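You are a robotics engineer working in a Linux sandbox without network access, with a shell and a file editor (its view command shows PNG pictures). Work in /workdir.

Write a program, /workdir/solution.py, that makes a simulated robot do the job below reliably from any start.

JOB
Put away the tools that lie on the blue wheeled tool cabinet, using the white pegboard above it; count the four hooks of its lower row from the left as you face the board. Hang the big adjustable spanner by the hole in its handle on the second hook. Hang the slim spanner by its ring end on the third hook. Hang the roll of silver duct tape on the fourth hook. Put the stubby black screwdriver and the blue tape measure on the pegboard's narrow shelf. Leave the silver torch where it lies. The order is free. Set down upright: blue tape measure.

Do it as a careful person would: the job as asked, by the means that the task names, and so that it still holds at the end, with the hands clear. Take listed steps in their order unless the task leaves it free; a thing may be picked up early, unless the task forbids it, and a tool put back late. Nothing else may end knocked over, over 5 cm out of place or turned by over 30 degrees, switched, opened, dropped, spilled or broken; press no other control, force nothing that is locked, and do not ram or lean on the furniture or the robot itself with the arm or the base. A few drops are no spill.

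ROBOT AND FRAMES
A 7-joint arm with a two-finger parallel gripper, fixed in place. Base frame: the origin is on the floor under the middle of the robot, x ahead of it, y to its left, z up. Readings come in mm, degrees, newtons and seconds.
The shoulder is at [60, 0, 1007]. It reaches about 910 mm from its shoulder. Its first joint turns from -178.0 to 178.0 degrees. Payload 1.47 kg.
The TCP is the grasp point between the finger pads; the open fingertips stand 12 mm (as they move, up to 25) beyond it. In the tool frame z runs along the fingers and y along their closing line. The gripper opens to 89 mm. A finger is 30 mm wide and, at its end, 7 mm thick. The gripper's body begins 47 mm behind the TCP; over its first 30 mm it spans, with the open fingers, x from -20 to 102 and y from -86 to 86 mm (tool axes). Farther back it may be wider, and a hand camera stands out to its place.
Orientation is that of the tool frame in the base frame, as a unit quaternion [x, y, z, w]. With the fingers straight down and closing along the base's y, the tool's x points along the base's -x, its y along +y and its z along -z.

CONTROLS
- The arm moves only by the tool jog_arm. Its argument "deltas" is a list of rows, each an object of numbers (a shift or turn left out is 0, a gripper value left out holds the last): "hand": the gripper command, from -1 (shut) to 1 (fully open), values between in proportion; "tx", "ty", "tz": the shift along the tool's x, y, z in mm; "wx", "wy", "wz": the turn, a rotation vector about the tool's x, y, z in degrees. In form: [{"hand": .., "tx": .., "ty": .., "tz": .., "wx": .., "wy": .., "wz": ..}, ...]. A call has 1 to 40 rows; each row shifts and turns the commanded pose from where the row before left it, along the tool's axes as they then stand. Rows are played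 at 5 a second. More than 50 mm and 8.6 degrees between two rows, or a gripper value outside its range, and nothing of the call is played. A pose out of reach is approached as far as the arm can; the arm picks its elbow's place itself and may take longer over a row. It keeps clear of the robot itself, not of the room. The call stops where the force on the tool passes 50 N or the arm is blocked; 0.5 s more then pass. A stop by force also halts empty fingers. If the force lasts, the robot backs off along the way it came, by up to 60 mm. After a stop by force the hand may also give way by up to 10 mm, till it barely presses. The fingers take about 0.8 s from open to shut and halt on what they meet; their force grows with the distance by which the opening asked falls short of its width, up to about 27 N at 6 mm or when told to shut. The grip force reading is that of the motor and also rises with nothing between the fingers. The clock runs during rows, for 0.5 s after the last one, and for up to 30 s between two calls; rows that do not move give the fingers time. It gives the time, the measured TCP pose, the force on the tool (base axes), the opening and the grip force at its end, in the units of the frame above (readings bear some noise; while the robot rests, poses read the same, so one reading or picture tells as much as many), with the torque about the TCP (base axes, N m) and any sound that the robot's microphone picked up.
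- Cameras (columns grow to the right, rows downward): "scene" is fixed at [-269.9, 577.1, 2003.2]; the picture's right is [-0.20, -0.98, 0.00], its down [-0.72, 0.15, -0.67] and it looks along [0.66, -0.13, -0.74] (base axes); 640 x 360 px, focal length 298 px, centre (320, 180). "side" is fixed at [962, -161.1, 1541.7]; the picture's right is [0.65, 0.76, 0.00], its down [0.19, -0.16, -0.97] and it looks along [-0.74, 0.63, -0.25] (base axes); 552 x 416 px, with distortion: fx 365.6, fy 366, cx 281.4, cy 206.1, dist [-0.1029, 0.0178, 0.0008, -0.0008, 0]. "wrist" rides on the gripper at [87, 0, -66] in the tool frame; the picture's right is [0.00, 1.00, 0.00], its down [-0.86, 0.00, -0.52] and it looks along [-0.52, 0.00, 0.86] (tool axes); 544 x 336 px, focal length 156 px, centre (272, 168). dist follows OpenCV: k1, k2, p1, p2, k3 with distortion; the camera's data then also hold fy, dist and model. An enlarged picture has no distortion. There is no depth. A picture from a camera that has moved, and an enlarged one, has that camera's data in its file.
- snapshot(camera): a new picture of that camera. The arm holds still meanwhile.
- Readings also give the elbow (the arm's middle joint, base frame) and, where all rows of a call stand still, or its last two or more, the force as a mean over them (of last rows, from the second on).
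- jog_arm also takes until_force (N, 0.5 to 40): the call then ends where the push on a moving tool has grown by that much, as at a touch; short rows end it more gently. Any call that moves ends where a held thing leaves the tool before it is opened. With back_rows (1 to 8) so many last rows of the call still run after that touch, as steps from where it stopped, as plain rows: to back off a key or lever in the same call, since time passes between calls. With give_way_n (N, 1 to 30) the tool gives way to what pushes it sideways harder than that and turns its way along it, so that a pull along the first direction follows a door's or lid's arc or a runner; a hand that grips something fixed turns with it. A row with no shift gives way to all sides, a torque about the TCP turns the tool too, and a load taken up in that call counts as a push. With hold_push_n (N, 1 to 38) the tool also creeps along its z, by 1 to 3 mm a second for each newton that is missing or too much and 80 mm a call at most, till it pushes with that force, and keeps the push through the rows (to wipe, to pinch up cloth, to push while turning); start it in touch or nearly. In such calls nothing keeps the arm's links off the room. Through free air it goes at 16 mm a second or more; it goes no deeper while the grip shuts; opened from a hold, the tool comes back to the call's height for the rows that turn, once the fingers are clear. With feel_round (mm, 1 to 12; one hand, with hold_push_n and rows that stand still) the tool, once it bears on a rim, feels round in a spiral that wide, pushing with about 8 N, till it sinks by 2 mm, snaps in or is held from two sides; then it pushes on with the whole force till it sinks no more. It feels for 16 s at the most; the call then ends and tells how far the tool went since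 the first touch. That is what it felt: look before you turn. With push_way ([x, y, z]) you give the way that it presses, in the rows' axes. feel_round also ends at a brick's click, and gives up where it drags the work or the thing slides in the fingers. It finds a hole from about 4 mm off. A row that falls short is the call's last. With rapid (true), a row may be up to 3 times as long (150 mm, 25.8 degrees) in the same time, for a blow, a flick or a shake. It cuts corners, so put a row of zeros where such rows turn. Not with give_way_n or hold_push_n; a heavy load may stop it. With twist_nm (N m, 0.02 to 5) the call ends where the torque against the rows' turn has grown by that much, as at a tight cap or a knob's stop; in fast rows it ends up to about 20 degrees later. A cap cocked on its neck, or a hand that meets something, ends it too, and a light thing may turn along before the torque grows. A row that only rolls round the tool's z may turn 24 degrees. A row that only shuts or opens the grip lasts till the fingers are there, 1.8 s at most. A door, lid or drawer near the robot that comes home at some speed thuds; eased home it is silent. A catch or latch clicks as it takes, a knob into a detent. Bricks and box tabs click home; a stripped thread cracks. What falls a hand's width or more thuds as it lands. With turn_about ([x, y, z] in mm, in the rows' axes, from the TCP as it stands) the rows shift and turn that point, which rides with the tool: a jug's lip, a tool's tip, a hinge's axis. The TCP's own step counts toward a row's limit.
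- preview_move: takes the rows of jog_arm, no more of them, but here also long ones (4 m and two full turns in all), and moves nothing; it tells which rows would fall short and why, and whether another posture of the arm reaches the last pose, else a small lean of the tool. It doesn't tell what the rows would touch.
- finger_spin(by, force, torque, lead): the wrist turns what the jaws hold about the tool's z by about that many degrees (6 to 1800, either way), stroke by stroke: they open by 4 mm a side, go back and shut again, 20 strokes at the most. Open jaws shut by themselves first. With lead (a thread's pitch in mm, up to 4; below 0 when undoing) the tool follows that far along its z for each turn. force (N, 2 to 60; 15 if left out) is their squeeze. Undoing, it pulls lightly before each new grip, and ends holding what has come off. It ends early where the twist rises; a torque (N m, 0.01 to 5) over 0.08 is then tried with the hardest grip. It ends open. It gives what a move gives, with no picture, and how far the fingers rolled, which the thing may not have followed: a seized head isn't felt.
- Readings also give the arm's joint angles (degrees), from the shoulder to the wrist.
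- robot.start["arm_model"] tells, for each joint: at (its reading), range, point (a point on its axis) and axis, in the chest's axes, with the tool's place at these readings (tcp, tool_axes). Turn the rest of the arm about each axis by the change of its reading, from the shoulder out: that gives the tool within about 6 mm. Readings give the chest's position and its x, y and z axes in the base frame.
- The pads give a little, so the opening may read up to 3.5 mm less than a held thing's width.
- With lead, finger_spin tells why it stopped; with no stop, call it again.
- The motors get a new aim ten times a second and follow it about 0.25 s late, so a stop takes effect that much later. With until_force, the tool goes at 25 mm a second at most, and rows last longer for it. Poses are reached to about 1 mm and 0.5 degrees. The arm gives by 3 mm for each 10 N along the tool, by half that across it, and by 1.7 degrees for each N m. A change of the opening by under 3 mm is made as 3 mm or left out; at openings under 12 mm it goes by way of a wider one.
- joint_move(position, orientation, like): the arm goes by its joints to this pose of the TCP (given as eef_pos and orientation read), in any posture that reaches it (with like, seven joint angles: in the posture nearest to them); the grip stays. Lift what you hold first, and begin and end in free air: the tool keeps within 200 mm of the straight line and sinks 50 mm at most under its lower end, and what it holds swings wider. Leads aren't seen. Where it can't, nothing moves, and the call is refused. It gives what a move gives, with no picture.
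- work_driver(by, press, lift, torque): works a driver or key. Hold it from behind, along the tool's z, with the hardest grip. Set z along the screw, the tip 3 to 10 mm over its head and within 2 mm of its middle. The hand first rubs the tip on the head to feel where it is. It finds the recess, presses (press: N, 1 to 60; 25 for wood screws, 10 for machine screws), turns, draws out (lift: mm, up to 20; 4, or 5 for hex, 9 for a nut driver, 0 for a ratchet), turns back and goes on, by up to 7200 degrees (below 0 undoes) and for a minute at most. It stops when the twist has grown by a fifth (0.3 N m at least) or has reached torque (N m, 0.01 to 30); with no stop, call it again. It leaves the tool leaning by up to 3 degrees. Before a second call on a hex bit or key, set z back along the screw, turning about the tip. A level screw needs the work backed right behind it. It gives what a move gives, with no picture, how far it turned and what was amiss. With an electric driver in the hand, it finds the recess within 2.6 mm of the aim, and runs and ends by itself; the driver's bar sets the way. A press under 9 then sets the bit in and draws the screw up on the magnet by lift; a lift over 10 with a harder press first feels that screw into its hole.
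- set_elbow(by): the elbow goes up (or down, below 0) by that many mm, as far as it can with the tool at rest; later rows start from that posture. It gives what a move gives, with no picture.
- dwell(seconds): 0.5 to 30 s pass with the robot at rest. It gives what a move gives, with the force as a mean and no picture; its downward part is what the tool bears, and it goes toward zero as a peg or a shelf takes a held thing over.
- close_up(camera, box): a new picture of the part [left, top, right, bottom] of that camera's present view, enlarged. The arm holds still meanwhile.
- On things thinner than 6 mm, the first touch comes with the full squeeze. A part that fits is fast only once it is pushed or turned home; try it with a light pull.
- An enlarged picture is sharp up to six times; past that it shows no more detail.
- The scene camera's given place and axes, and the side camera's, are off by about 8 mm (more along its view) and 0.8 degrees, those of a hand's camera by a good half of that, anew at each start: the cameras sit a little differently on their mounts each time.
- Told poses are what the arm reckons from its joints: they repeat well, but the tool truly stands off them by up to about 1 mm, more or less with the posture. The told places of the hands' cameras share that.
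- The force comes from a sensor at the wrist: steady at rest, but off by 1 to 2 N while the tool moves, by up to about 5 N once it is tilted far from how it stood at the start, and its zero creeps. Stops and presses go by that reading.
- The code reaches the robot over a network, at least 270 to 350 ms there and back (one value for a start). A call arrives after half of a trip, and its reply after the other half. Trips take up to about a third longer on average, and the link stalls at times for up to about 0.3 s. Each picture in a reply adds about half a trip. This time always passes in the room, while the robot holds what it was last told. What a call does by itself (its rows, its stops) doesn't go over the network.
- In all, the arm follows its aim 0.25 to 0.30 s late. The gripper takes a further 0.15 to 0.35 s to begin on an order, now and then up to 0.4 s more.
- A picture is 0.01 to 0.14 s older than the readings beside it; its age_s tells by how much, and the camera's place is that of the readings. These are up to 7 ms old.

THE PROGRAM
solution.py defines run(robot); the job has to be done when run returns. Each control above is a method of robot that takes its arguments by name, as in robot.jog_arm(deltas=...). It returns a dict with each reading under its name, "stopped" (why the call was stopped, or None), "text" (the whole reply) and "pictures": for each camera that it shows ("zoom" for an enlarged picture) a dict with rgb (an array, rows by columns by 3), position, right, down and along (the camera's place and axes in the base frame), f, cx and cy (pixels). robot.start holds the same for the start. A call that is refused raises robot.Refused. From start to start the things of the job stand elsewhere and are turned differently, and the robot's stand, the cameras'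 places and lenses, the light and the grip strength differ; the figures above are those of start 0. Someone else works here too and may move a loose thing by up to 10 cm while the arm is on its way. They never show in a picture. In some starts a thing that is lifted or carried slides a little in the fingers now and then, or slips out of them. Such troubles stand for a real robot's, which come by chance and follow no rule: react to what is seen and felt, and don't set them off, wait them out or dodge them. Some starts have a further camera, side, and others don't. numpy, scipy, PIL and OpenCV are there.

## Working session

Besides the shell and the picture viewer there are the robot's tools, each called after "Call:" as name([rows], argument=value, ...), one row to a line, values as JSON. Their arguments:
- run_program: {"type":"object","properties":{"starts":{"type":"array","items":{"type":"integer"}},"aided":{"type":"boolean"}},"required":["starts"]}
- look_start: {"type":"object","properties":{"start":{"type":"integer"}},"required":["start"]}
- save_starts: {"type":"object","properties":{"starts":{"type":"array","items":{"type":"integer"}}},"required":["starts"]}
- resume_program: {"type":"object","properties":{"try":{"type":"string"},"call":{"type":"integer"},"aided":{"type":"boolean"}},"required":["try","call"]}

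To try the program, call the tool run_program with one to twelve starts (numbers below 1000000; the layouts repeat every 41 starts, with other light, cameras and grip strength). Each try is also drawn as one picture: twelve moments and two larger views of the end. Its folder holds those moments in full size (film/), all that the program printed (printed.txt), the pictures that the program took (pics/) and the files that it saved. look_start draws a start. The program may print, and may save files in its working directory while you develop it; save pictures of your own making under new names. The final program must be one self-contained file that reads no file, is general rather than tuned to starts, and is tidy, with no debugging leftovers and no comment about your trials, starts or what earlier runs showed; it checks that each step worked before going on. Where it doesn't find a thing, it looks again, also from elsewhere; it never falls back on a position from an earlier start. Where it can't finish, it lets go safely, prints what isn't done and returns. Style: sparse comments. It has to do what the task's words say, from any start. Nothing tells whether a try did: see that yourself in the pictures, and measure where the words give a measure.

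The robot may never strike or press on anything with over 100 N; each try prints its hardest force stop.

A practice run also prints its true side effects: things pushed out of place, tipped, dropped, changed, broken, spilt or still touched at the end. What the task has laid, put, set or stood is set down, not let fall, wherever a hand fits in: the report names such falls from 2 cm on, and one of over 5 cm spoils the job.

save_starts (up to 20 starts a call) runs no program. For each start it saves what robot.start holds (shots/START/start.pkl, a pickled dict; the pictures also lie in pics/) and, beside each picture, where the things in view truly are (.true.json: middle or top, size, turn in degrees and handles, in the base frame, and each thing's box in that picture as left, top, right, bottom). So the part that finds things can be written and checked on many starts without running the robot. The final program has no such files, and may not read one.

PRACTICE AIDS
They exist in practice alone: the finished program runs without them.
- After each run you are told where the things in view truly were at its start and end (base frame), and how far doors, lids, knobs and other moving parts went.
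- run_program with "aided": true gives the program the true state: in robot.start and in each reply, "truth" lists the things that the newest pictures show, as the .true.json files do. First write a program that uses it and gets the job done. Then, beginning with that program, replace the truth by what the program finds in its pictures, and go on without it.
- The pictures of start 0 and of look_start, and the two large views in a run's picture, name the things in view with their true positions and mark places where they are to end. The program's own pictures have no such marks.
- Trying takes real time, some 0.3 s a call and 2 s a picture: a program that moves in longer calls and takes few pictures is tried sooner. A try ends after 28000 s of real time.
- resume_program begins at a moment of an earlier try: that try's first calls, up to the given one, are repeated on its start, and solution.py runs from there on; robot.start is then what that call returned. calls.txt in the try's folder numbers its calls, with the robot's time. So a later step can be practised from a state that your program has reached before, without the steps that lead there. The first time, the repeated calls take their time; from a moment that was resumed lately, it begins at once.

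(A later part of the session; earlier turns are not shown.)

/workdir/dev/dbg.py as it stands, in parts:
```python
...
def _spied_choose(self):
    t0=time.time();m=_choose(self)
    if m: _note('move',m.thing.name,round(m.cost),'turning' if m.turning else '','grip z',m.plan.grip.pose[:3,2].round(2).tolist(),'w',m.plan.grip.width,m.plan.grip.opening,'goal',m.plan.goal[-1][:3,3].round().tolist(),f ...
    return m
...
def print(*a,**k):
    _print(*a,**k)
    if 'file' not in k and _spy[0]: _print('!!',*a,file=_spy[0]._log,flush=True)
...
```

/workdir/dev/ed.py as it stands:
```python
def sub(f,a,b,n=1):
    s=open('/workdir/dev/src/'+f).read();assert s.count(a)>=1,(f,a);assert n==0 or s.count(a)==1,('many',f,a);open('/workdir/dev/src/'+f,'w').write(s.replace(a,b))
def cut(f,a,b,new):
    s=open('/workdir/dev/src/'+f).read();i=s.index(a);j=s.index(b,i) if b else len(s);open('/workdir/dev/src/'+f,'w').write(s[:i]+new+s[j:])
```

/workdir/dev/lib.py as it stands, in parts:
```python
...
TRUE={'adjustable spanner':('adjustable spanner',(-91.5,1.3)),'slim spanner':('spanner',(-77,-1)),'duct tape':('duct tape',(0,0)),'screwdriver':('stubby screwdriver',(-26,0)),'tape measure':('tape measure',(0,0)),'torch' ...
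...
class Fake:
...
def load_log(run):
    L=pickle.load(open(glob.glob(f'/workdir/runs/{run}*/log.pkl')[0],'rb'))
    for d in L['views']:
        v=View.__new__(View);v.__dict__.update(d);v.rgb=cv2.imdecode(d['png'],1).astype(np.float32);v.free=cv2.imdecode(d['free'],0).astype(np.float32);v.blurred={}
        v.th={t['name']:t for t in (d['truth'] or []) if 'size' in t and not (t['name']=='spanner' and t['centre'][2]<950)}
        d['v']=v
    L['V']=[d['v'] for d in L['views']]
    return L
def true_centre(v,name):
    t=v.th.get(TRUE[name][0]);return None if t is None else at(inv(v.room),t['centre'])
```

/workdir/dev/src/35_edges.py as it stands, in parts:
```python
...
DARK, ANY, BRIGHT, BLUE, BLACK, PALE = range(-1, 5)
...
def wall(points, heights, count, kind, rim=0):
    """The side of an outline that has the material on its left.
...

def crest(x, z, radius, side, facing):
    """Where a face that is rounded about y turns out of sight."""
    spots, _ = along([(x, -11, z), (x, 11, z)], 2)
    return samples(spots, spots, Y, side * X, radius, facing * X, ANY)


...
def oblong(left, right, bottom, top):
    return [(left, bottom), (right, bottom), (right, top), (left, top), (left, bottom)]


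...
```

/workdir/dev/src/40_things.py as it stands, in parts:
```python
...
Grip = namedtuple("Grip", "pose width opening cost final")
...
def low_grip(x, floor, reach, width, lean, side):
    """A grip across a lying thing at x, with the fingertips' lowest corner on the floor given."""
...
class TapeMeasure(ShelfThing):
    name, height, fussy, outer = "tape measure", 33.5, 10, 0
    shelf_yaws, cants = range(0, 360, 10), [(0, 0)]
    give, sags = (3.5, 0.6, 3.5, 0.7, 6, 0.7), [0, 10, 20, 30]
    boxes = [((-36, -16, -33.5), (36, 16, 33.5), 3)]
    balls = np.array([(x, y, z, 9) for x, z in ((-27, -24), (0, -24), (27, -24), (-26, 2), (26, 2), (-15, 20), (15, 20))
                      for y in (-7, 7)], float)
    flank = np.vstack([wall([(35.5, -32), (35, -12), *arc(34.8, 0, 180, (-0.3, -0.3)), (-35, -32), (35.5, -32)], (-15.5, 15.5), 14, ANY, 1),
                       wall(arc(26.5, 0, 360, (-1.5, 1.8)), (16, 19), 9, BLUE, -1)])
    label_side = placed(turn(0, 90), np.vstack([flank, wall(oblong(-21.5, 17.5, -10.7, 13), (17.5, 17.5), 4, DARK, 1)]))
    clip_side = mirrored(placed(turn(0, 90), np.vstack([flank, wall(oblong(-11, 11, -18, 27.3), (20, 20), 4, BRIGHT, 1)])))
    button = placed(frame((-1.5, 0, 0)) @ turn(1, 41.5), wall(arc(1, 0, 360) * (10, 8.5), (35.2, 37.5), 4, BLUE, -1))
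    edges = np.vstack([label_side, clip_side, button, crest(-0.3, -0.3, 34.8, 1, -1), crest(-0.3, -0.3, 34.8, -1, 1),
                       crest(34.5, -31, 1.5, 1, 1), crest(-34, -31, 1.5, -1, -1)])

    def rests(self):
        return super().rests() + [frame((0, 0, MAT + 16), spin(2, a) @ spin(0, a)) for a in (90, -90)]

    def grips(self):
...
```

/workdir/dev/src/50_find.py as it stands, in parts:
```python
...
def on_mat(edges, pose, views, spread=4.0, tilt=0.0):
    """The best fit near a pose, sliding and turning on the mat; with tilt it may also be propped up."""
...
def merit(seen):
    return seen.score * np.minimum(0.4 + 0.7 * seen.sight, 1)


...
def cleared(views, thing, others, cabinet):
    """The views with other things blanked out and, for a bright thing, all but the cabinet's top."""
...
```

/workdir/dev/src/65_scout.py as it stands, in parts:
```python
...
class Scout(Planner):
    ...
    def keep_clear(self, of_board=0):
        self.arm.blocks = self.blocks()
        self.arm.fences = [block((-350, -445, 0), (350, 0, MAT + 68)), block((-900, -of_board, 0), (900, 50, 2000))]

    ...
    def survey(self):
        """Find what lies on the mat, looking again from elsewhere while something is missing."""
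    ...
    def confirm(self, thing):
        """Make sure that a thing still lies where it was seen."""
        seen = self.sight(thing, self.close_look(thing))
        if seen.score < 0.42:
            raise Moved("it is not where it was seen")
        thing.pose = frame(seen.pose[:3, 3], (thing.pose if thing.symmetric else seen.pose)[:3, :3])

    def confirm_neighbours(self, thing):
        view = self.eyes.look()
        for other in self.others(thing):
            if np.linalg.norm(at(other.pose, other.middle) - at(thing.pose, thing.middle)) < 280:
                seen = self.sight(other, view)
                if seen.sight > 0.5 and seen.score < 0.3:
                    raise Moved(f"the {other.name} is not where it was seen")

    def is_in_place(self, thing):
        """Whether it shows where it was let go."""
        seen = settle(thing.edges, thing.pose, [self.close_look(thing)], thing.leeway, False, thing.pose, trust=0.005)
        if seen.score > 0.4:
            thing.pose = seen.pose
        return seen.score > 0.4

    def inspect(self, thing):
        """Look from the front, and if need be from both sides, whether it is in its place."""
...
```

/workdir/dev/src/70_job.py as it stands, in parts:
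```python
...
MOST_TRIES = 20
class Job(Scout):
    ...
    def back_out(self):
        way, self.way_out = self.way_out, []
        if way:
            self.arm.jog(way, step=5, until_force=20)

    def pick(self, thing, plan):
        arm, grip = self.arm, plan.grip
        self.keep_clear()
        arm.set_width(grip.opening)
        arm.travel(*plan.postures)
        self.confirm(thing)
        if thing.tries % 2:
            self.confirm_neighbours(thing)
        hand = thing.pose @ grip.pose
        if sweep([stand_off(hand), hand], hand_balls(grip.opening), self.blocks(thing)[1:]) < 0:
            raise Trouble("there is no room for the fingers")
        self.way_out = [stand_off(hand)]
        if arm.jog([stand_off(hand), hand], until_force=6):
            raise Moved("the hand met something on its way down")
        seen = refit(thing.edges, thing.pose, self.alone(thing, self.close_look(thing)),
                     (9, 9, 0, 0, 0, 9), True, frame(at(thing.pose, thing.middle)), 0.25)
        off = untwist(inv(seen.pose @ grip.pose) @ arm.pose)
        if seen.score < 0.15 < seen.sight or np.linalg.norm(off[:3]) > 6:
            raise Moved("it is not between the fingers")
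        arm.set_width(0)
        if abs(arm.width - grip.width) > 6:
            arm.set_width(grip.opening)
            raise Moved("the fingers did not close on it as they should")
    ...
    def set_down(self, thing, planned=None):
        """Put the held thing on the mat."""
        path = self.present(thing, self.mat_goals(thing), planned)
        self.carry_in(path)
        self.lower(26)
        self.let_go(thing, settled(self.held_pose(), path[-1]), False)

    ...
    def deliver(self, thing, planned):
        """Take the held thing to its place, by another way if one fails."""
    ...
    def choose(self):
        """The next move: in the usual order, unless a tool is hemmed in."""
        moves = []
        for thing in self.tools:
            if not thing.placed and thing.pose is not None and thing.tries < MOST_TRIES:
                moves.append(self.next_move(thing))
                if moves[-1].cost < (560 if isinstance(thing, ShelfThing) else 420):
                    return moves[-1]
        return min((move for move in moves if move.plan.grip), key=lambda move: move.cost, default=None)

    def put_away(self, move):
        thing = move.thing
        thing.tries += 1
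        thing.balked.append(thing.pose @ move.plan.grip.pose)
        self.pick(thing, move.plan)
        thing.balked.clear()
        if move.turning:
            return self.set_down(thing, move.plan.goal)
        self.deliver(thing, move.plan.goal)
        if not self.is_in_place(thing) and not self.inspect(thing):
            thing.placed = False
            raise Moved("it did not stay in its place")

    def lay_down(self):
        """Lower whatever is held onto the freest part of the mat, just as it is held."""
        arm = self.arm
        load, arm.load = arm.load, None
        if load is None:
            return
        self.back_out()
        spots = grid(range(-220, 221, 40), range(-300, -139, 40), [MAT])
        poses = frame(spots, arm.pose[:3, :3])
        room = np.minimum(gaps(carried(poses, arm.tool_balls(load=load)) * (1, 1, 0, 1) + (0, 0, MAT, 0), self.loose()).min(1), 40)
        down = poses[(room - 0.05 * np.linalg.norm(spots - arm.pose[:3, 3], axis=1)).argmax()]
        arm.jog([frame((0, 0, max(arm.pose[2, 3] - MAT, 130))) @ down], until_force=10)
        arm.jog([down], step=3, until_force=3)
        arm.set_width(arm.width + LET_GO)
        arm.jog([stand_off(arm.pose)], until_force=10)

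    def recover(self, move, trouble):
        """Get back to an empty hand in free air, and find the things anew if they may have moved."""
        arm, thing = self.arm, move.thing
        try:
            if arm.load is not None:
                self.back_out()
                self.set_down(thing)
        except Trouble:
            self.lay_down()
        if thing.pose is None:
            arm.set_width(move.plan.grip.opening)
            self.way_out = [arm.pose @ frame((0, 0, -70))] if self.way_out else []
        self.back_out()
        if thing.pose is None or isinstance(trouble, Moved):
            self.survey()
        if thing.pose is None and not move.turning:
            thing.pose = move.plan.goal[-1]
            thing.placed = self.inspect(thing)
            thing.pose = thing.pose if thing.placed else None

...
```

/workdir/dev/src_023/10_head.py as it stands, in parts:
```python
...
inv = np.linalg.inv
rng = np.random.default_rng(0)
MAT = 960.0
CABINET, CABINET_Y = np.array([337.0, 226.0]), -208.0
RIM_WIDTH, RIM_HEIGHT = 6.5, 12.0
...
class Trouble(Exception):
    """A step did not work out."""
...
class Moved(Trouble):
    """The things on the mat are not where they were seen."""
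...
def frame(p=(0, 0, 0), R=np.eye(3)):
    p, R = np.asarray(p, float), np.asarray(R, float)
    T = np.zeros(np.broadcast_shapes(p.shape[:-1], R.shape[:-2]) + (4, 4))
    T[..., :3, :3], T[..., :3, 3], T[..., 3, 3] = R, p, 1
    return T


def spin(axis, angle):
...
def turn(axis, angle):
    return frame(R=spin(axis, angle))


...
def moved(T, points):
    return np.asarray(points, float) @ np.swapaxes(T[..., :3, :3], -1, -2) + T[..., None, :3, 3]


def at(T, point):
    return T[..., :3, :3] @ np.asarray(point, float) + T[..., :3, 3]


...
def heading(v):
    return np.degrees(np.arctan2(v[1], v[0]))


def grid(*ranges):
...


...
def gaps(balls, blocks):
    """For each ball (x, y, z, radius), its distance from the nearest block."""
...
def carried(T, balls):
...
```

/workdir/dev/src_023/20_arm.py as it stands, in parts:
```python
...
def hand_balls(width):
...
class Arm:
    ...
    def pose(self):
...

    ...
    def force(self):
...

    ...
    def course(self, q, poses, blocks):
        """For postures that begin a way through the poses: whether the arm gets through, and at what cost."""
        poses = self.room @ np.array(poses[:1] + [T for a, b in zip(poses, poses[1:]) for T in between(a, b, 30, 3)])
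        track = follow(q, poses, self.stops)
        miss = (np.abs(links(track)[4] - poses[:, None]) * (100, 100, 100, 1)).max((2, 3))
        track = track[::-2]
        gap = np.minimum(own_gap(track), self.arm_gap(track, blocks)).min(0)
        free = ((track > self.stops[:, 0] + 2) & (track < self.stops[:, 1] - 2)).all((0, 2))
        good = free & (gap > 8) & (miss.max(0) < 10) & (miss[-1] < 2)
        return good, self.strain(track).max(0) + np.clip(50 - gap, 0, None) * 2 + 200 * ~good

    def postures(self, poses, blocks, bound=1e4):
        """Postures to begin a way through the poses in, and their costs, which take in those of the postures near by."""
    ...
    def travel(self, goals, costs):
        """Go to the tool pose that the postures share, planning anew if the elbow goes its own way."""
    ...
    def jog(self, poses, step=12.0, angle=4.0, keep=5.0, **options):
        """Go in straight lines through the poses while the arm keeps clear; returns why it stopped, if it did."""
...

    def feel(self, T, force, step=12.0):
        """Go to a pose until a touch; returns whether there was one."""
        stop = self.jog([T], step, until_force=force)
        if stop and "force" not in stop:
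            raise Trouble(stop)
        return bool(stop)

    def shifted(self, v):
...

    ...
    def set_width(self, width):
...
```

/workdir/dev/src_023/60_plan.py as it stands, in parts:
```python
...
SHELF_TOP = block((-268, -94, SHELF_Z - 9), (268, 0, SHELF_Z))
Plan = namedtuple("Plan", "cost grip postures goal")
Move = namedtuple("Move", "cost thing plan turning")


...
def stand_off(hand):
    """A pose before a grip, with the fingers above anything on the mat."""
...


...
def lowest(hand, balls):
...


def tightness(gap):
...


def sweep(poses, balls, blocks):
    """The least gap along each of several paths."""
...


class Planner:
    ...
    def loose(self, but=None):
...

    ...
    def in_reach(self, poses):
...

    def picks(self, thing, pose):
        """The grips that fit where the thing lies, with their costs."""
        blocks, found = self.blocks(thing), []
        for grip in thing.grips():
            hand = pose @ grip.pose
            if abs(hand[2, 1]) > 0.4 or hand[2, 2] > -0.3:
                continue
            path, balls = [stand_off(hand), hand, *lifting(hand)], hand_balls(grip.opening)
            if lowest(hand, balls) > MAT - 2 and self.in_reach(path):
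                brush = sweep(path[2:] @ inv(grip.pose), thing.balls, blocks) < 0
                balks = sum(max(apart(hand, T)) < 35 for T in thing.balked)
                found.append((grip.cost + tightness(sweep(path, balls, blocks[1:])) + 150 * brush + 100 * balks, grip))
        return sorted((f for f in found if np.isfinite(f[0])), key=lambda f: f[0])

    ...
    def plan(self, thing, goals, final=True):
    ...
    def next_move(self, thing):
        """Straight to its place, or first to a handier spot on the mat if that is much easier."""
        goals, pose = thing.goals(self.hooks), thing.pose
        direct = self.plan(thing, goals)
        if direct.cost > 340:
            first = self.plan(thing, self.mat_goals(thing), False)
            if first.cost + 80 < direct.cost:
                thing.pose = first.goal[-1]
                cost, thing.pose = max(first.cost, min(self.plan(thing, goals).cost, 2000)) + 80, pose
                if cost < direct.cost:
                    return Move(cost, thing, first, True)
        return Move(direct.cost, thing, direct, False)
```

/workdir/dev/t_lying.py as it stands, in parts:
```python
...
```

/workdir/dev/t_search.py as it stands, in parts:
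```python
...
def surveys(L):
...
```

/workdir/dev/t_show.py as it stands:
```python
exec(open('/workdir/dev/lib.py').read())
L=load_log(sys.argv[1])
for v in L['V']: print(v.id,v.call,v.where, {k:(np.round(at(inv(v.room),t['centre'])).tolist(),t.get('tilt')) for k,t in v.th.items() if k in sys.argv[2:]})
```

```bash
cd /workdir/dev; python3 - <<'E'
exec(open('ed.py').read())
sub('60_plan.py','''Move = namedtuple("Move", "cost thing plan turning")
''','''Move = namedtuple("Move", "cost thing plan kind")
HOME, TURN, SLIDE = "home", "turn", "slide"
''')
sub('60_plan.py','''                    return Move(cost, thing, first, True)
        return Move(direct.cost, thing, direct, False)
''','''                    return Move(cost, thing, first, TURN)
        return Move(direct.cost, thing, direct, HOME)

    def escapes(self, thing):
        """Shifts that bring a thing to a freer spot without running into anything, and what each gains."""
        way, length = grid(range(0, 360, 15), (50, 90, 130)).T
        shifts = frame(np.linspace(0, 1, 14)[:, None, None] * (spin(2, way) @ X) * length[:, None])
        balls = carried(shifts @ thing.pose, thing.balls)
        spots = moved(inv(self.cabinet), balls[..., :3])[..., :2]
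        to_rim = (CABINET - RIM_WIDTH - np.abs(spots) - balls[..., 3:]).min(-2)
        room = np.dstack([to_rim, gaps(balls, self.loose(thing) + [SHELF_TOP]).min(-1)])
        ease = np.minimum(room, 50).sum(-1) - 0.3 * np.linalg.norm(spots.mean(-2) - (0, -30), axis=-1)
        gain = (ease[-1] - ease[0]) * (room > np.minimum(room[0], 10) - 2).all((0, 2))
        return [(shifts[-1, n], gain[n]) for n in np.argsort(-gain)[:8] if gain[n] > 20]

    def presses(self, thing):
        """Hand poses with the shut fingertips on top of a thing, well inside the rim, and their costs."""
        tops = moved(thing.pose, thing.balls[:, :3]) + np.outer(thing.balls[:, 3] - 7, Z)
        tops = tops[(tops[:, 2] > tops[:, 2].max() - 12) & (np.abs(moved(inv(self.cabinet), tops)[:, :2]) < CABINET - 20).all(1)]
        ways = grid(range(0, 360, 20), (10, 25, 40, 52, 64), (1, -1))
        hands = frame(tops)[:, None] @ [turn(2, yaw) @ low_grip(0, 0, 0, 0, lean, side) for yaw, lean, side in ways]
        aside = np.linalg.norm((tops - at(thing.pose, thing.middle))[:, :2], axis=1)
        costs = (aside + 4 * (tops[:, 2] - MAT))[:, None] + 0.5 * ways[:, 1]
        return hands.reshape(-1, 4, 4), costs.ravel()

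    def slide(self, thing):
        """A push to a freer spot, for a thing that cannot well be gripped where it lies."""
        blocks, best = self.blocks(thing), Plan(np.inf, None, None, None)
        hands, costs = self.presses(thing)
        for shift, gain in self.escapes(thing) if len(hands) else ():
            paths = np.array([[stand_off(T), T, shift @ T, stand_off(shift @ T)] for T in hands])
            total = costs - gain + tightness(sweep(paths, hand_balls(0), blocks[1:])) + 1e4 * ~self.in_reach(paths)
            for n in np.argsort(total)[:25]:
                if total[n] < min(best.cost, 1000):
                    first, strain = self.arm.postures(list(paths[n]), blocks, best.cost - total[n])
                    if total[n] + np.min(strain, initial=np.inf) < best.cost:
                        grip = Grip(inv(thing.pose) @ hands[n], 0, 50, 0, False)
                        best = Plan(total[n] + strain.min(), grip, (first, strain), [shift @ thing.pose])
        return Move(600 + best.cost / 3 - 60 * len(thing.balked), thing, best, SLIDE)
''')
sub('70_job.py','''    def pick(self, thing, plan):
        arm, grip = self.arm, plan.grip
        self.keep_clear()
        arm.set_width(grip.opening)
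        arm.travel(*plan.postures)
        self.confirm(thing)
        if thing.tries % 2:
            self.confirm_neighbours(thing)
        hand = thing.pose @ grip.pose
        if sweep([stand_off(hand), hand], hand_balls(grip.opening), self.blocks(thing)[1:]) < 0:
            raise Trouble("there is no room for the fingers")
        self.way_out = [stand_off(hand)]
        if arm.jog([stand_off(hand), hand], until_force=6):
            raise Moved("the hand met something on its way down")
''','''    def approach(self, thing, plan):
        """Go over a thing and look at it again; gives the hand's pose on it."""
        self.keep_clear()
        self.arm.set_width(plan.grip.opening)
        self.arm.travel(*plan.postures)
        self.confirm(thing)
        if thing.tries % 2:
            self.confirm_neighbours(thing)
        return thing.pose @ plan.grip.pose

    def descend(self, thing, hand):
        if sweep([stand_off(hand), hand], hand_balls(self.arm.width), self.blocks(thing)[1:]) < 0:
            raise Trouble("there is no room for the fingers")
        self.way_out = [stand_off(hand)]
        if self.arm.feel([stand_off(hand), hand], 6):
            raise Moved("the hand met something on its way down")

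    def push_clear(self, thing, plan):
        """Press the shut fingertips on a thing and slide it over the mat."""
        arm, shift = self.arm, (plan.goal[-1] - thing.pose)[:3, 3]
        hand = self.approach(thing, plan)
        arm.set_width(0)
        self.descend(thing, frame(22 * Z) @ hand)
        push = float(np.clip(8 + arm.force[2], 3, 14))
        if not arm.feel([frame(-8 * Z) @ hand], 3, 2):
            raise Moved("it is not under the fingertips")
        arm.jog([arm.shifted(shift)], step=4, hold_push_n=push, push_way=(-arm.pose[2, :3]).tolist())
        thing.pose, self.way_out = frame(shift) @ thing.pose, [arm.shifted(20 * Z), stand_off(arm.pose)]
        self.back_out()
        self.survey()

    def pick(self, thing, plan):
        arm, grip = self.arm, plan.grip
        self.descend(thing, self.approach(thing, plan))
''')
sub('20_arm.py','''    def feel(self, T, force, step=12.0):
        """Go to a pose until a touch; returns whether there was one."""
        stop = self.jog([T], step, until_force=force)''','''    def feel(self, poses, force, step=12.0):
        """Go to a pose, or through several, until a touch; returns whether there was one."""
        stop = self.jog(np.reshape(poses, (-1, 4, 4)), step, until_force=force)''')
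sub('70_job.py','arm.feel([frame(-8 * Z) @ hand], 3, 2)','arm.feel(frame(-8 * Z) @ hand, 3, 2)')
cut('70_job.py','''        moves = []
        for thing in self.tools:''','''    def lay_down''','''        moves = []
        for thing in self.tools:
            if not thing.placed and thing.pose is not None and thing.tries < MOST_TRIES:
                moves.append(self.next_move(thing))
                if moves[-1].cost < (560 if isinstance(thing, ShelfThing) else 420):
                    return moves[-1]
        moves += [self.slide(move.thing) for move in moves]
        return min((move for move in moves if move.plan.grip), key=lambda move: move.cost, default=None)

    def put_away(self, move):
        thing = move.thing
        thing.tries += 1
        thing.balked.append(thing.pose @ move.plan.grip.pose)
        (self.push_clear if move.kind == SLIDE else self.pick)(thing, move.plan)
        thing.balked.clear()
        if move.kind == TURN:
            self.set_down(thing, move.plan.goal)
        elif move.kind == HOME:
            self.deliver(thing, move.plan.goal)
            if not self.is_in_place(thing) and not self.inspect(thing):
                thing.placed = False
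                raise Moved("it did not stay in its place")

''')
sub('70_job.py','if thing.pose is None and not move.turning:','if thing.pose is None and move.kind == HOME:')
sub('20_arm.py','np.clip(50 - gap, 0, None) * 2 + 200 * ~good','np.clip(50 - gap, 0, None) * 2 + np.clip(18 - gap, 0, 10) * 10 + 200 * ~good')
sub('60_plan.py','''            total = costs - gain +''','''            balks = sum((np.abs(hands - T).max((1, 2)) < 20) & (np.abs(hands - T)[:, :3, :3].max((1, 2)) < 0.5) for T in thing.balked)
            total = costs - gain + 100 * balks +''')
E
sed -i "s/'turning' if m.turning else ''/m.kind/" dbg.py; grep -n turning *.py; cat /tmp/a.txt /tmp/b.txt
```

```text
t_lower.py:6:    if l.startswith('# move'): name=l[7:11]+('*' if 'turning' in l else '');gz=re.search(r'grip z (\[.*?\])',l).group(1)
t_lying.py:14:        _,t,p,turning=m;t.tries+=1;t.pose=p.goal[-1];t.placed=not turning
t_lying.py:15:        line+=f' | {"TURN" if turning else "put"} w{p.grip.width} {p.cost:.0f} up{t.pose[2,2]:.0f}'
t_plan.py:9:        _,t,p,turning=m
t_plan.py:10:        t.tries+=1;t.pose=p.goal[-1];t.placed=not turning
t_plan.py:11:        line+=f''' | {"TURN " if turning else ""}{t.name[:4]} {p.cost:.0f}{"@%.0f,%.0f"%(t.pose[0,3],heading(t.pose[:,0])) if isinstance(t,ShelfThing) and not turning else ""}'''
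023_start34 6 1 0.58 err 2 yaw 0 [0. 0. 1.] 29s
023_start34 20 90 0.56 err 1 yaw -2 [0. 1. 0.] 23s
023_start34 34 90 0.57 err 1 yaw 1 [0. 1. 0.] 20s
023_start34 46 90 0.59 err 1 yaw -1 [0. 1. 0.] 25s
023_start34 52 90 0.64 err 1 yaw 2 [0. 1. 0.] 17s
023_start34 66 90 0.55 err 1 yaw 4 [0. 1. 0.] 21s
023_start34 75 90 0.54 err 1 yaw 5 [0. 1. 0.] 22s
023_start34 82 90 0.58 err 1 yaw 3 [0. 1. 0.] 23s
023_start34 89 90 0.57 err 1 yaw 4 [0. 1. 0.] 21s
023_start34 99 90 0.56 err 2 yaw 4 [0. 1. 0.] 25s
023_start34 106 90 0.57 err 1 yaw 4 [0. 1. 0.] 25s
023_start34 113 90 0.57 err 1 yaw 4 [0. 1. 0.] 24s
023_start34 123 90 0.62 err 1 yaw -0 [0. 1. 0.] 17s
023_start34 131 90 0.59 err 1 yaw 1 [0. 1. 0.] 27s
023_start34 144 90 0.63 err 2 yaw -0 [0. 1. 0.] 20s
022_start21 8 1 0.71 err 2 yaw 1 [0. 0. 1.] 6s
022_start21 16 90 0.65 err 2 yaw 2 [0. 1. 0.] 13s
022_start21 30 90 0.62 err 3 yaw 0 [0. 1. 0.] 12s
022_start21 39 90 0.62 err 3 yaw 1 [0. 1. 0.] 14s
022_start21 49 90 0.62 err 3 yaw 1 [0. 1. 0.] 20s
022_start21 72 90 0.65 err 2 yaw 1 [ 0. -1.  0.] 24s
022_start21 81 90 0.67 err 1 yaw 2 [ 0. -1.  0.] 28s
022_start21 94 90 0.75 err 2 yaw 0 [ 0. -1.  0.] 26s
022_start21 102 1 0.64 err 1 yaw 2 [0. 0. 1.] 6s
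023_start36 6 1 0.54 err 1 yaw -0 [0. 0. 1.] 24s
023_start36 19 1 0.53 err 1 yaw 2 [0. 0. 1.] 24s
023_start36 26 1 0.54 err 1 yaw 0 [0. 0. 1.] 25s
023_start36 34 1 0.49 err 1 yaw 2 [0. 0. 1.] 27s
023_start36 41 1 0.52 err 1 yaw 2 [0. 0. 1.] 23s
023_start36 49 1 0.48 err 1 yaw 1 [0. 0. 1.] 24s
023_start36 56 1 0.53 err 1 yaw 2 [0. 0. 1.] 23s
023_start36 70 1 0.51 err 1 yaw 2 [0. 0. 1.] 29s
023_start36 90 90 0.65 err 1 yaw 0 [0. 1. 0.] 18s
023_start36 113 90 0.69 err 0 yaw -0 [0. 1. 0.] 19s
023_start36 125 1 0.64 err 1 yaw 0 [0. 0. 1.] 7s
023_start36 133 1 0.65 err 1 yaw 1 [0. 0. 1.] 7s
023_start36 141 1 0.63 err 1 yaw 1 [0. 0. 1.] 7s
023_start33 6 1 0.56 err 3 yaw -1 [0. 0. 1.] 20s
023_start33 15 1 0.56 err 3 yaw -1 [0. 0. 1.] 22s
023_start33 23 1 0.56 err 3 yaw -1 [0. 0. 1.] 23s
023_start33 32 1 0.57 err 2 yaw -1 [0. 0. 1.] 22s
023_start33 41 1 0.58 err 2 yaw -1 [0. 0. 1.] 22s
023_start33 61 1 0.56 err 2 yaw -1 [0. 0. 1.] 22s
023_start33 75 1 0.56 err 3 yaw -7 [0. 0. 1.] 22s
023_start33 84 1 0.54 err 3 yaw -2 [0. 0. 1.] 22s
```

```bash
cd /workdir/dev; python3 - <<'E'
exec(open('ed.py').read())
sub('35_edges.py','''def crest(''','''def label(points, height, count, kind):
    """The edge of a flat patch, which only shows well from above."""
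    edges = wall(points, (height, height), count, kind)
    edges[:, 13:16] = 0.2 * Z
    return edges


def crest(''')
sub('40_things.py','wall(oblong(-21.5, 17.5, -10.7, 13), (17.5, 17.5), 4, DARK, 1)','label(oblong(-21.5, 17.5, -10.7, 13), 17.5, 4, DARK)')
sub('40_things.py','wall(oblong(-11, 11, -18, 27.3), (20, 20), 4, BRIGHT, 1)','label(oblong(-11, 11, -18, 27.3), 20, 4, BRIGHT)')
E
cat > t_tm5.py <<'E'
__name__='x'
exec(open('/workdir/dev/t_search.py').read())
old=dict(globals());src=open('src_023/40_things.py').read();exec(src,old);E0=old['TapeMeasure'].edges
E1=TapeMeasure.edges;E2=E1[~np.isin(E1[:,16],(DARK,BRIGHT))]
R=[]
for path in sorted(glob.glob('/workdir/runs/02[013]*/log.pkl')):
    run=path.split('/')[3];L=load_log(run+'/../'+run);views=surveys(L)[0];v=views[-1]
    tr=[u.th['tape measure'] for u in views if 'tape measure' in u.th][-1]
    T=inv(v.room)@frame((*tr['centre'][:2],993.5),spin(2,tr['yaw']))
    R.append([merit(on_mat(e,T,views,2)) for e in (E0,E1,E2)])
R=np.array(R);print(len(R));print(np.percentile(R,[0,10,50,90],axis=0));print(R[R[:,1].argsort()[:6]])
E
python3 t_tm5.py
```

```text
36
[[0.51 0.52 0.53]
 [0.6  0.58 0.59]
 [0.68 0.65 0.67]
 [0.74 0.71 0.72]]
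[[0.51 0.52 0.53]
 [0.51 0.52 0.53]
 [0.61 0.56 0.58]
 [0.62 0.57 0.59]
 [0.56 0.58 0.6 ]
 [0.6  0.59 0.6 ]]
```

```bash
cd /workdir/dev; cat > t_conf.py <<'E'
__name__='x'
exec(open('/workdir/dev/t_search.py').read())
import collections
S=collections.defaultdict(list);kinds={t.name:type(t) for t in Job(Fake(0)).things}
for path in sorted(glob.glob(f'/workdir/runs/{sys.argv[1]}*/log.pkl')):
    run=path.split('/')[3];L=load_log(run+'/../'+run)
    for f in L['fits']:
        w=f['where'][1];name=f['where'][0]
        if not w.startswith('on_mat<sight<confirm'): continue
        v=L['V'][f['views'][0]];c=true_centre(v,name)
        if c is None: continue
        t=kinds[name]();t.pose=f['start'].copy()
        if name=='tape measure':
            if abs(t.pose[2,2])<0.5:
                t.pose[2,3]=976
                if abs((heading(t.pose[:,0])+heading(v.room[:,0])-v.th[name]['yaw']+180)%360-180)>20: continue
        else: t.edges=f['edges']
        others=[]
        for k,(p,d) in v.things.items():
            if k!=name and p is not None and not d: o=kinds[k]();o.pose=p;others.append(o)
        key=name,'near' if 'neigh' in w else 'own'
        err=np.linalg.norm(at(t.pose,(-TRUE[name][1][0],0,0))[:2]-c[:2]);vs=cleared([v],t,others,v.cabinet)
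        r=on_mat(t.edges,t.pose,vs,3)
        if err<9 and r.sight>0.5*(key[1]=='near'):
            S[key+('here',)].append((r.score,r.sight,run,v.id))
            if key[1]=='own':
                a=rng.random()*360;r=on_mat(t.edges,frame(spin(2,a)@X*rng.uniform(30,70))@t.pose,vs,3);S[key+('off',)].append((r.score,r.sight,run,v.id))
        elif err>25 and r.sight>0.5*(key[1]=='near'): S[key+('off',)].append((r.score,r.sight,run,v.id))
for k in sorted(S):
    s=sorted(S[k],reverse=k[2]=='off');print(k,len(s),np.percentile([x[0] for x in s],[0,5,50,95,100]),[(round(a,2),round(b,1),c[:3]+c[9:],d) for a,b,c,d in s[:2]])
E
(python3 t_conf.py 023 > /tmp/a.txt & python3 t_conf.py '02[01]' > /tmp/b.txt; wait); cat /tmp/a.txt; echo; cat /tmp/b.txt
```

```text
('adjustable spanner', 'near', 'here') 7 [0.8  0.8  0.82 0.86 0.86] [(0.8, 1.0, '02338', 13), (0.81, 1.0, '02334', 13)]
('adjustable spanner', 'own', 'here') 16 [0.77 0.77 0.82 0.83 0.83] [(0.77, 1.0, '02336', 67), (0.78, 1.0, '02338', 35)]
('adjustable spanner', 'own', 'off') 16 [0.02 0.05 0.11 0.57 0.8 ] [(0.8, 1.0, '02336', 76), (0.49, 1.0, '02339', 34)]
('duct tape', 'near', 'here') 6 [0.65 0.65 0.72 0.77 0.77] [(0.65, 0.7, '02310', 18), (0.66, 0.8, '02338', 18)]
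('duct tape', 'own', 'here') 16 [0.65 0.68 0.77 0.85 0.85] [(0.65, 0.9, '02336', 62), (0.7, 0.3, '02318', 22)]
('duct tape', 'own', 'off') 16 [0.01 0.02 0.05 0.12 0.12] [(0.12, 0.3, '02318', 22), (0.12, 0.3, '02324', 101)]
('screwdriver', 'own', 'here') 17 [0.62 0.66 0.77 0.83 0.83] [(0.62, 1.0, '02324', 12), (0.67, 1.0, '02333', 29)]
('screwdriver', 'own', 'off') 17 [0.09 0.12 0.19 0.26 0.26] [(0.26, 0.7, '02324', 21), (0.26, 0.9, '02324', 12)]
('slim spanner', 'near', 'here') 20 [0.76 0.78 0.83 0.88 0.9 ] [(0.76, 0.6, '02334', 32), (0.78, 0.7, '02335', 48)]
('slim spanner', 'own', 'here') 21 [0.81 0.82 0.86 0.88 0.89] [(0.81, 1.0, '02324', 95), (0.82, 1.0, '02338', 52)]
('slim spanner', 'own', 'off') 21 [0.01 0.01 0.04 0.85 0.87] [(0.87, 1.0, '0231', 43), (0.85, 1.0, '02335', 66)]
('tape measure', 'near', 'here') 3 [0.42 0.43 0.59 0.61 0.61] [(0.42, 0.6, '02336', 63), (0.59, 1.0, '0231', 13)]
('tape measure', 'own', 'here') 37 [0.49 0.5  0.6  0.66 0.67] [(0.49, 1.0, '02336', 40), (0.49, 1.0, '02336', 25)]
('tape measure', 'own', 'off') 37 [0.05 0.09 0.18 0.32 0.63] [(0.63, 1.0, '02336', 104), (0.34, 1.0, '02336', 55)]
('torch', 'near', 'here') 28 [0.51 0.59 0.74 0.79 0.79] [(0.51, 0.8, '02333', 30), (0.59, 0.5, '02335', 35)]

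('adjustable spanner', 'near', 'here') 22 [0.79 0.79 0.83 0.86 0.86] [(0.79, 0.6, '02026', 13), (0.79, 1.0, '0200', 13)]
('adjustable spanner', 'own', 'here') 33 [0.77 0.78 0.8  0.83 0.84] [(0.77, 1.0, '02021', 42), (0.77, 1.0, '02121', 36)]
('adjustable spanner', 'own', 'off') 33 [0.01 0.02 0.09 0.45 0.54] [(0.54, 0.9, '02129', 47), (0.49, 1.0, '02025', 37)]
('duct tape', 'near', 'here') 10 [0.6  0.64 0.74 0.78 0.79] [(0.6, 0.6, '02020', 18), (0.69, 0.5, '02118', 18)]
('duct tape', 'own', 'here') 47 [0.46 0.46 0.61 0.82 0.83] [(0.46, 0.4, '02118', 107), (0.46, 0.4, '02118', 100)]
('duct tape', 'own', 'off') 47 [0.02 0.03 0.06 0.13 0.22] [(0.22, 0.2, '02121', 31), (0.2, 0.6, '02133', 32)]
('screwdriver', 'own', 'here') 31 [0.58 0.62 0.76 0.81 0.82] [(0.58, 1.0, '02027', 12), (0.61, 1.0, '02024', 12)]
('screwdriver', 'own', 'off') 34 [0.08 0.1  0.23 0.45 0.58] [(0.58, 1.0, '02129', 12), (0.55, 1.0, '02132', 12)]
('slim spanner', 'near', 'here') 47 [0.75 0.77 0.83 0.89 0.9 ] [(0.75, 0.6, '02134', 52), (0.76, 0.5, '02129', 48)]
('slim spanner', 'own', 'here') 38 [0.63 0.83 0.86 0.89 0.89] [(0.63, 1.0, '02026', 63), (0.82, 1.0, '02132', 33)]
('slim spanner', 'own', 'off') 38 [0.01 0.02 0.06 0.45 0.86] [(0.86, 1.0, '02117', 41), (0.86, 1.0, '02022', 43)]
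('tape measure', 'near', 'here') 4 [0.52 0.53 0.58 0.61 0.62] [(0.52, 0.7, '02121', 63), (0.58, 1.0, '02016', 13)]
('tape measure', 'own', 'here') 35 [0.51 0.52 0.57 0.67 0.67] [(0.51, 1.0, '02133', 27), (0.52, 1.0, '02016', 17)]
('tape measure', 'own', 'off') 35 [0.09 0.1  0.2  0.32 0.35] [(0.35, 0.8, '02010', 17), (0.33, 1.0, '02020', 17)]
('torch', 'near', 'here') 46 [0.68 0.7  0.75 0.8  0.83] [(0.68, 0.8, '02026', 64), (0.69, 0.5, '02016', 18)]
```

```bash
cd /workdir/dev; python3 - <<'E'
exec(open('ed.py').read())
sub('65_scout.py','''        if seen.score < 0.42:
            raise Moved("it is not''','''        if seen.score < 0.4:
            raise Moved("it is not''')
E
sed -i 's/_,t,p,turning=m/_,t,p,kind=m;turning=kind!=HOME/' t_plan.py t_lying.py
cat > t_slide.py <<'E'
exec(open('/workdir/dev/lib.py').read())
for run in sys.argv[1:]:
    L=load_log(run+'/../'+run);v=L['V'][-1]
    J=Job(Fake(int(run.split('start')[1])%41));J.arm.room=v.room;J.cabinet=v.cabinet;J.hooks=v.hooks
    for t in J.things: t.pose,t.placed=v.things[t.name]
    if '35' in run: J.things[0].pose=frame((-375,-18,964.5),spin(2,-60))
    for k in range(8):
        t0=time.time();m=J.choose()
        if not m: break
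        hand=m.thing.pose@m.plan.grip.pose
        print(m.thing.name,m.kind,round(m.cost),round(m.plan.cost),'from',m.thing.pose[:3,3].round(),'to',m.plan.goal[-1][:3,3].round(),'hand',hand[:3,3].round(),hand[:3,2],hand[:3,0],f'{time.time()-t0:.0f}s')
        m.thing.pose=m.plan.goal[-1];m.thing.placed=m.kind==HOME
E
python3 t_slide.py 023_start33 023_start35; grep -n "mat_views\|reach" ../runs/023_start33/spy.txt | tail -5 | cut -c1-100; python3 t_show.py 023_start33 | tail -22 | cut -c1-70 | tr '\n' ';'
```

```text
screwdriver slide 618 55 from [-84. -45. 976.] to [ -84. -175.  976.] hand [-103.  -36. 1010.] [ 0.39  0.68 -0.62] [-0.31 -0.53 -0.79] 5s
screwdriver home 298 298 from [ -84. -175.  976.] to [ -23.  -65. 1244.] hand [ -81. -179.  994.] [-0.47  0.6  -0.64] [-0.4   0.51  0.77] 1s
tape measure home 291 291 from [-40. -60. 993.] to [ 205.  -47. 1262.] hand [-37. -67. 996.] [-0.25  0.91 -0.34] [-0.09  0.33  0.94] 1s
adjustable spanner home 145 145 from [-375.  -18.  964.] to [-114.  -65. 1422.] hand [-323. -108.  990.] [-0.25  0.43 -0.87] [-0.43  0.75  0.5 ] 1s
335:229 travel<reach jog_arm {'rows': 7, 'sum': {'tx': -142.6, 'ty': 71.4, 'tz': -139.1, 'wx': -22.0
339:233 travel<reach jog_arm {'rows': 6, 'sum': {'tx': -26.2, 'ty': -191.2, 'tz': -16.4, 'wx': 21.2,
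348:237 travel<reach jog_arm {'rows': 12, 'sum': {'tx': 231.7, 'ty': 308.2, 'tz': 9.9, 'wx': -28.3, 
351:239 travel<reach jog_arm {'rows': 11, 'sum': {'tx': -94.9, 'ty': -357.8, 'tz': 22.3, 'wx': 34.2,
354:241 travel<reach jog_arm {'rows': 6, 'sum': {'tx': 3.6, 'ty': 196.0, 'tz': -3.1, 'wx': -13.2, 'w
71 207 ('slim spanner', 'close_look<is_in_place<put_away') {};72 209 ('duct tape', 'close_look<is_in_place<inspect') {};73 212 ('adjustable spanner', 'close_look<is_in_place<inspect') {};74 214 ('slim spanner', 'close_look<is_in_place<inspect') {};75 216 ('', 'mat_views<survey') {};76 217 ('', 'mat_views<survey') {};77 218 ('', 'mat_views<survey') {};78 220 ('', 'mat_views<survey') {};79 221 ('', 'mat_views<survey') {};80 222 ('', 'mat_views<survey') {};81 224 ('duct tape', 'close_look<is_in_place<inspect') {};82 226 ('adjustable spanner', 'close_look<is_in_place<inspect') {};83 228 ('slim spanner', 'close_look<is_in_place<inspect') {};84 230 ('', 'mat_views<survey') {};85 231 ('', 'mat_views<survey') {};86 232 ('', 'mat_views<survey') {};87 234 ('', 'mat_views<survey') {};88 235 ('', 'mat_views<survey') {};89 236 ('', 'mat_views<survey') {};90 238 ('duct tape', 'close_look<is_in_place<inspect') {};91 240 ('adjustable spanner', 'close_look<is_in_place<inspect') {};92 242 ('slim spanner', 'close_look<is_in_place<inspect') {};
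```

```bash
cd /workdir/dev; python3 - <<'E'
exec(open('ed.py').read())
sub('60_plan.py','''            if lowest(hand, balls) > MAT - 2 and self.in_reach(path):
''','''            if lowest(hand, balls) > MAT - 2 and self.in_reach(path) and sweep([hand], hand_balls(grip.width), blocks[1:]) > 0:
''')
E
python3 t_slide.py 023_start35; python3 mkresume.py 023_start33 228
```

```text
adjustable spanner home 168 168 from [-375.  -18.  964.] to [-114.  -65. 1422.] hand [-329.  -97.  990.] [-0.25  0.43 -0.87] [-0.43  0.75  0.5 ] 0s
1908 ../solution.py
{'adjustable spanner': (array([-116.,  -58., 1420.]), True), 'slim spanner': (array([ 114.,  -53., 1417.]), True), 'duct tape': (array([ 369.,  -57., 1387.]), True), 'torch': (array([269., -85., 982.]), False), 'tape measure': (array([-39., -61., 993.]), False), 'screwdriver': (array([-84., -45., 976.]), False)}
```

Call:
resume_program(try="023_start33", call=228, aided=true)

```text
start 33: the program ran to its end; ended at 1058 s after 213 calls; force stops 1, the hardest at 50 N; side effects: none; picture: runs/025_start33/film.png
truly, at the start (base frame, mm): stubby screwdriver middle [538.0, 220.0, 976.0], turned 161.0 degrees; pegboard shelf top [479.0, 549.0, 1228.0], turned -45.0 degrees; tape measure middle [442.0, 571.0, 993.0], turned 61.0 degrees; adjustable spanner middle [383.0, 354.0, 968.0], turned -135.0 degrees; bottom second pegboard hook top [397.0, 629.0, 1423.0], turned -45.0 degrees; spanner middle [245.0, 380.0, 964.0], turned 83.0 degrees; bottom third pegboard hook top [559.0, 468.0, 1423.0], turned -45.0 degrees; duct tape middle [118.0, 532.0, 984.0], turned -135.0 degrees; bottom right pegboard hook top [734.0, 283.0, 1423.0], turned -45.0 degrees
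truly, at the end (base frame, mm): stubby screwdriver middle [454.0, 580.0, 1238.0], turned 88.0 degrees; pegboard shelf top [479.0, 549.0, 1228.0], turned -45.0 degrees; tape measure middle [506.0, 527.0, 1261.0], turned 47.0 degrees; adjustable spanner middle [370.0, 604.0, 1330.0], turned -132.0 degrees; bottom second pegboard hook top [397.0, 629.0, 1423.0], turned -45.0 degrees; spanner middle [554.0, 462.0, 1341.0], turned -120.0 degrees; bottom third pegboard hook top [559.0, 468.0, 1423.0], turned -45.0 degrees; duct tape middle [735.0, 284.0, 1387.0], turned 134.0 degrees; bottom right pegboard hook top [734.0, 283.0, 1423.0], turned -45.0 degrees; wire brush middle [630.0, 432.0, 1497.0], turned 45.0 degrees; masking tape middle [505.0, 558.0, 1589.0], turned 124.0 degrees; torch middle [644.0, 333.0, 982.0], turned 45.0 degrees
truly, parts that move: top tool cabinet drawer slides from 0 (shut) to 375 (open) mm: 0 at the start, 0 to 0 on the way, 0 at the end; second tool cabinet drawer slides from 0 (shut) to 375 (open) mm: 0 at the start, 0 to 0 on the way, 0 at the end; third tool cabinet drawer slides from 0 (shut) to 375 (open) mm: 0 at the start, 0 to 0 on the way, 0 at the end; fourth tool cabinet drawer slides from 0 (shut) to 375 (open) mm: 0 at the start, 0 to 0 on the way, 0 at the end
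tape measure: it slipped out of the fingers
tape measure: it slipped out of the fingers
All five tools are put away.
```

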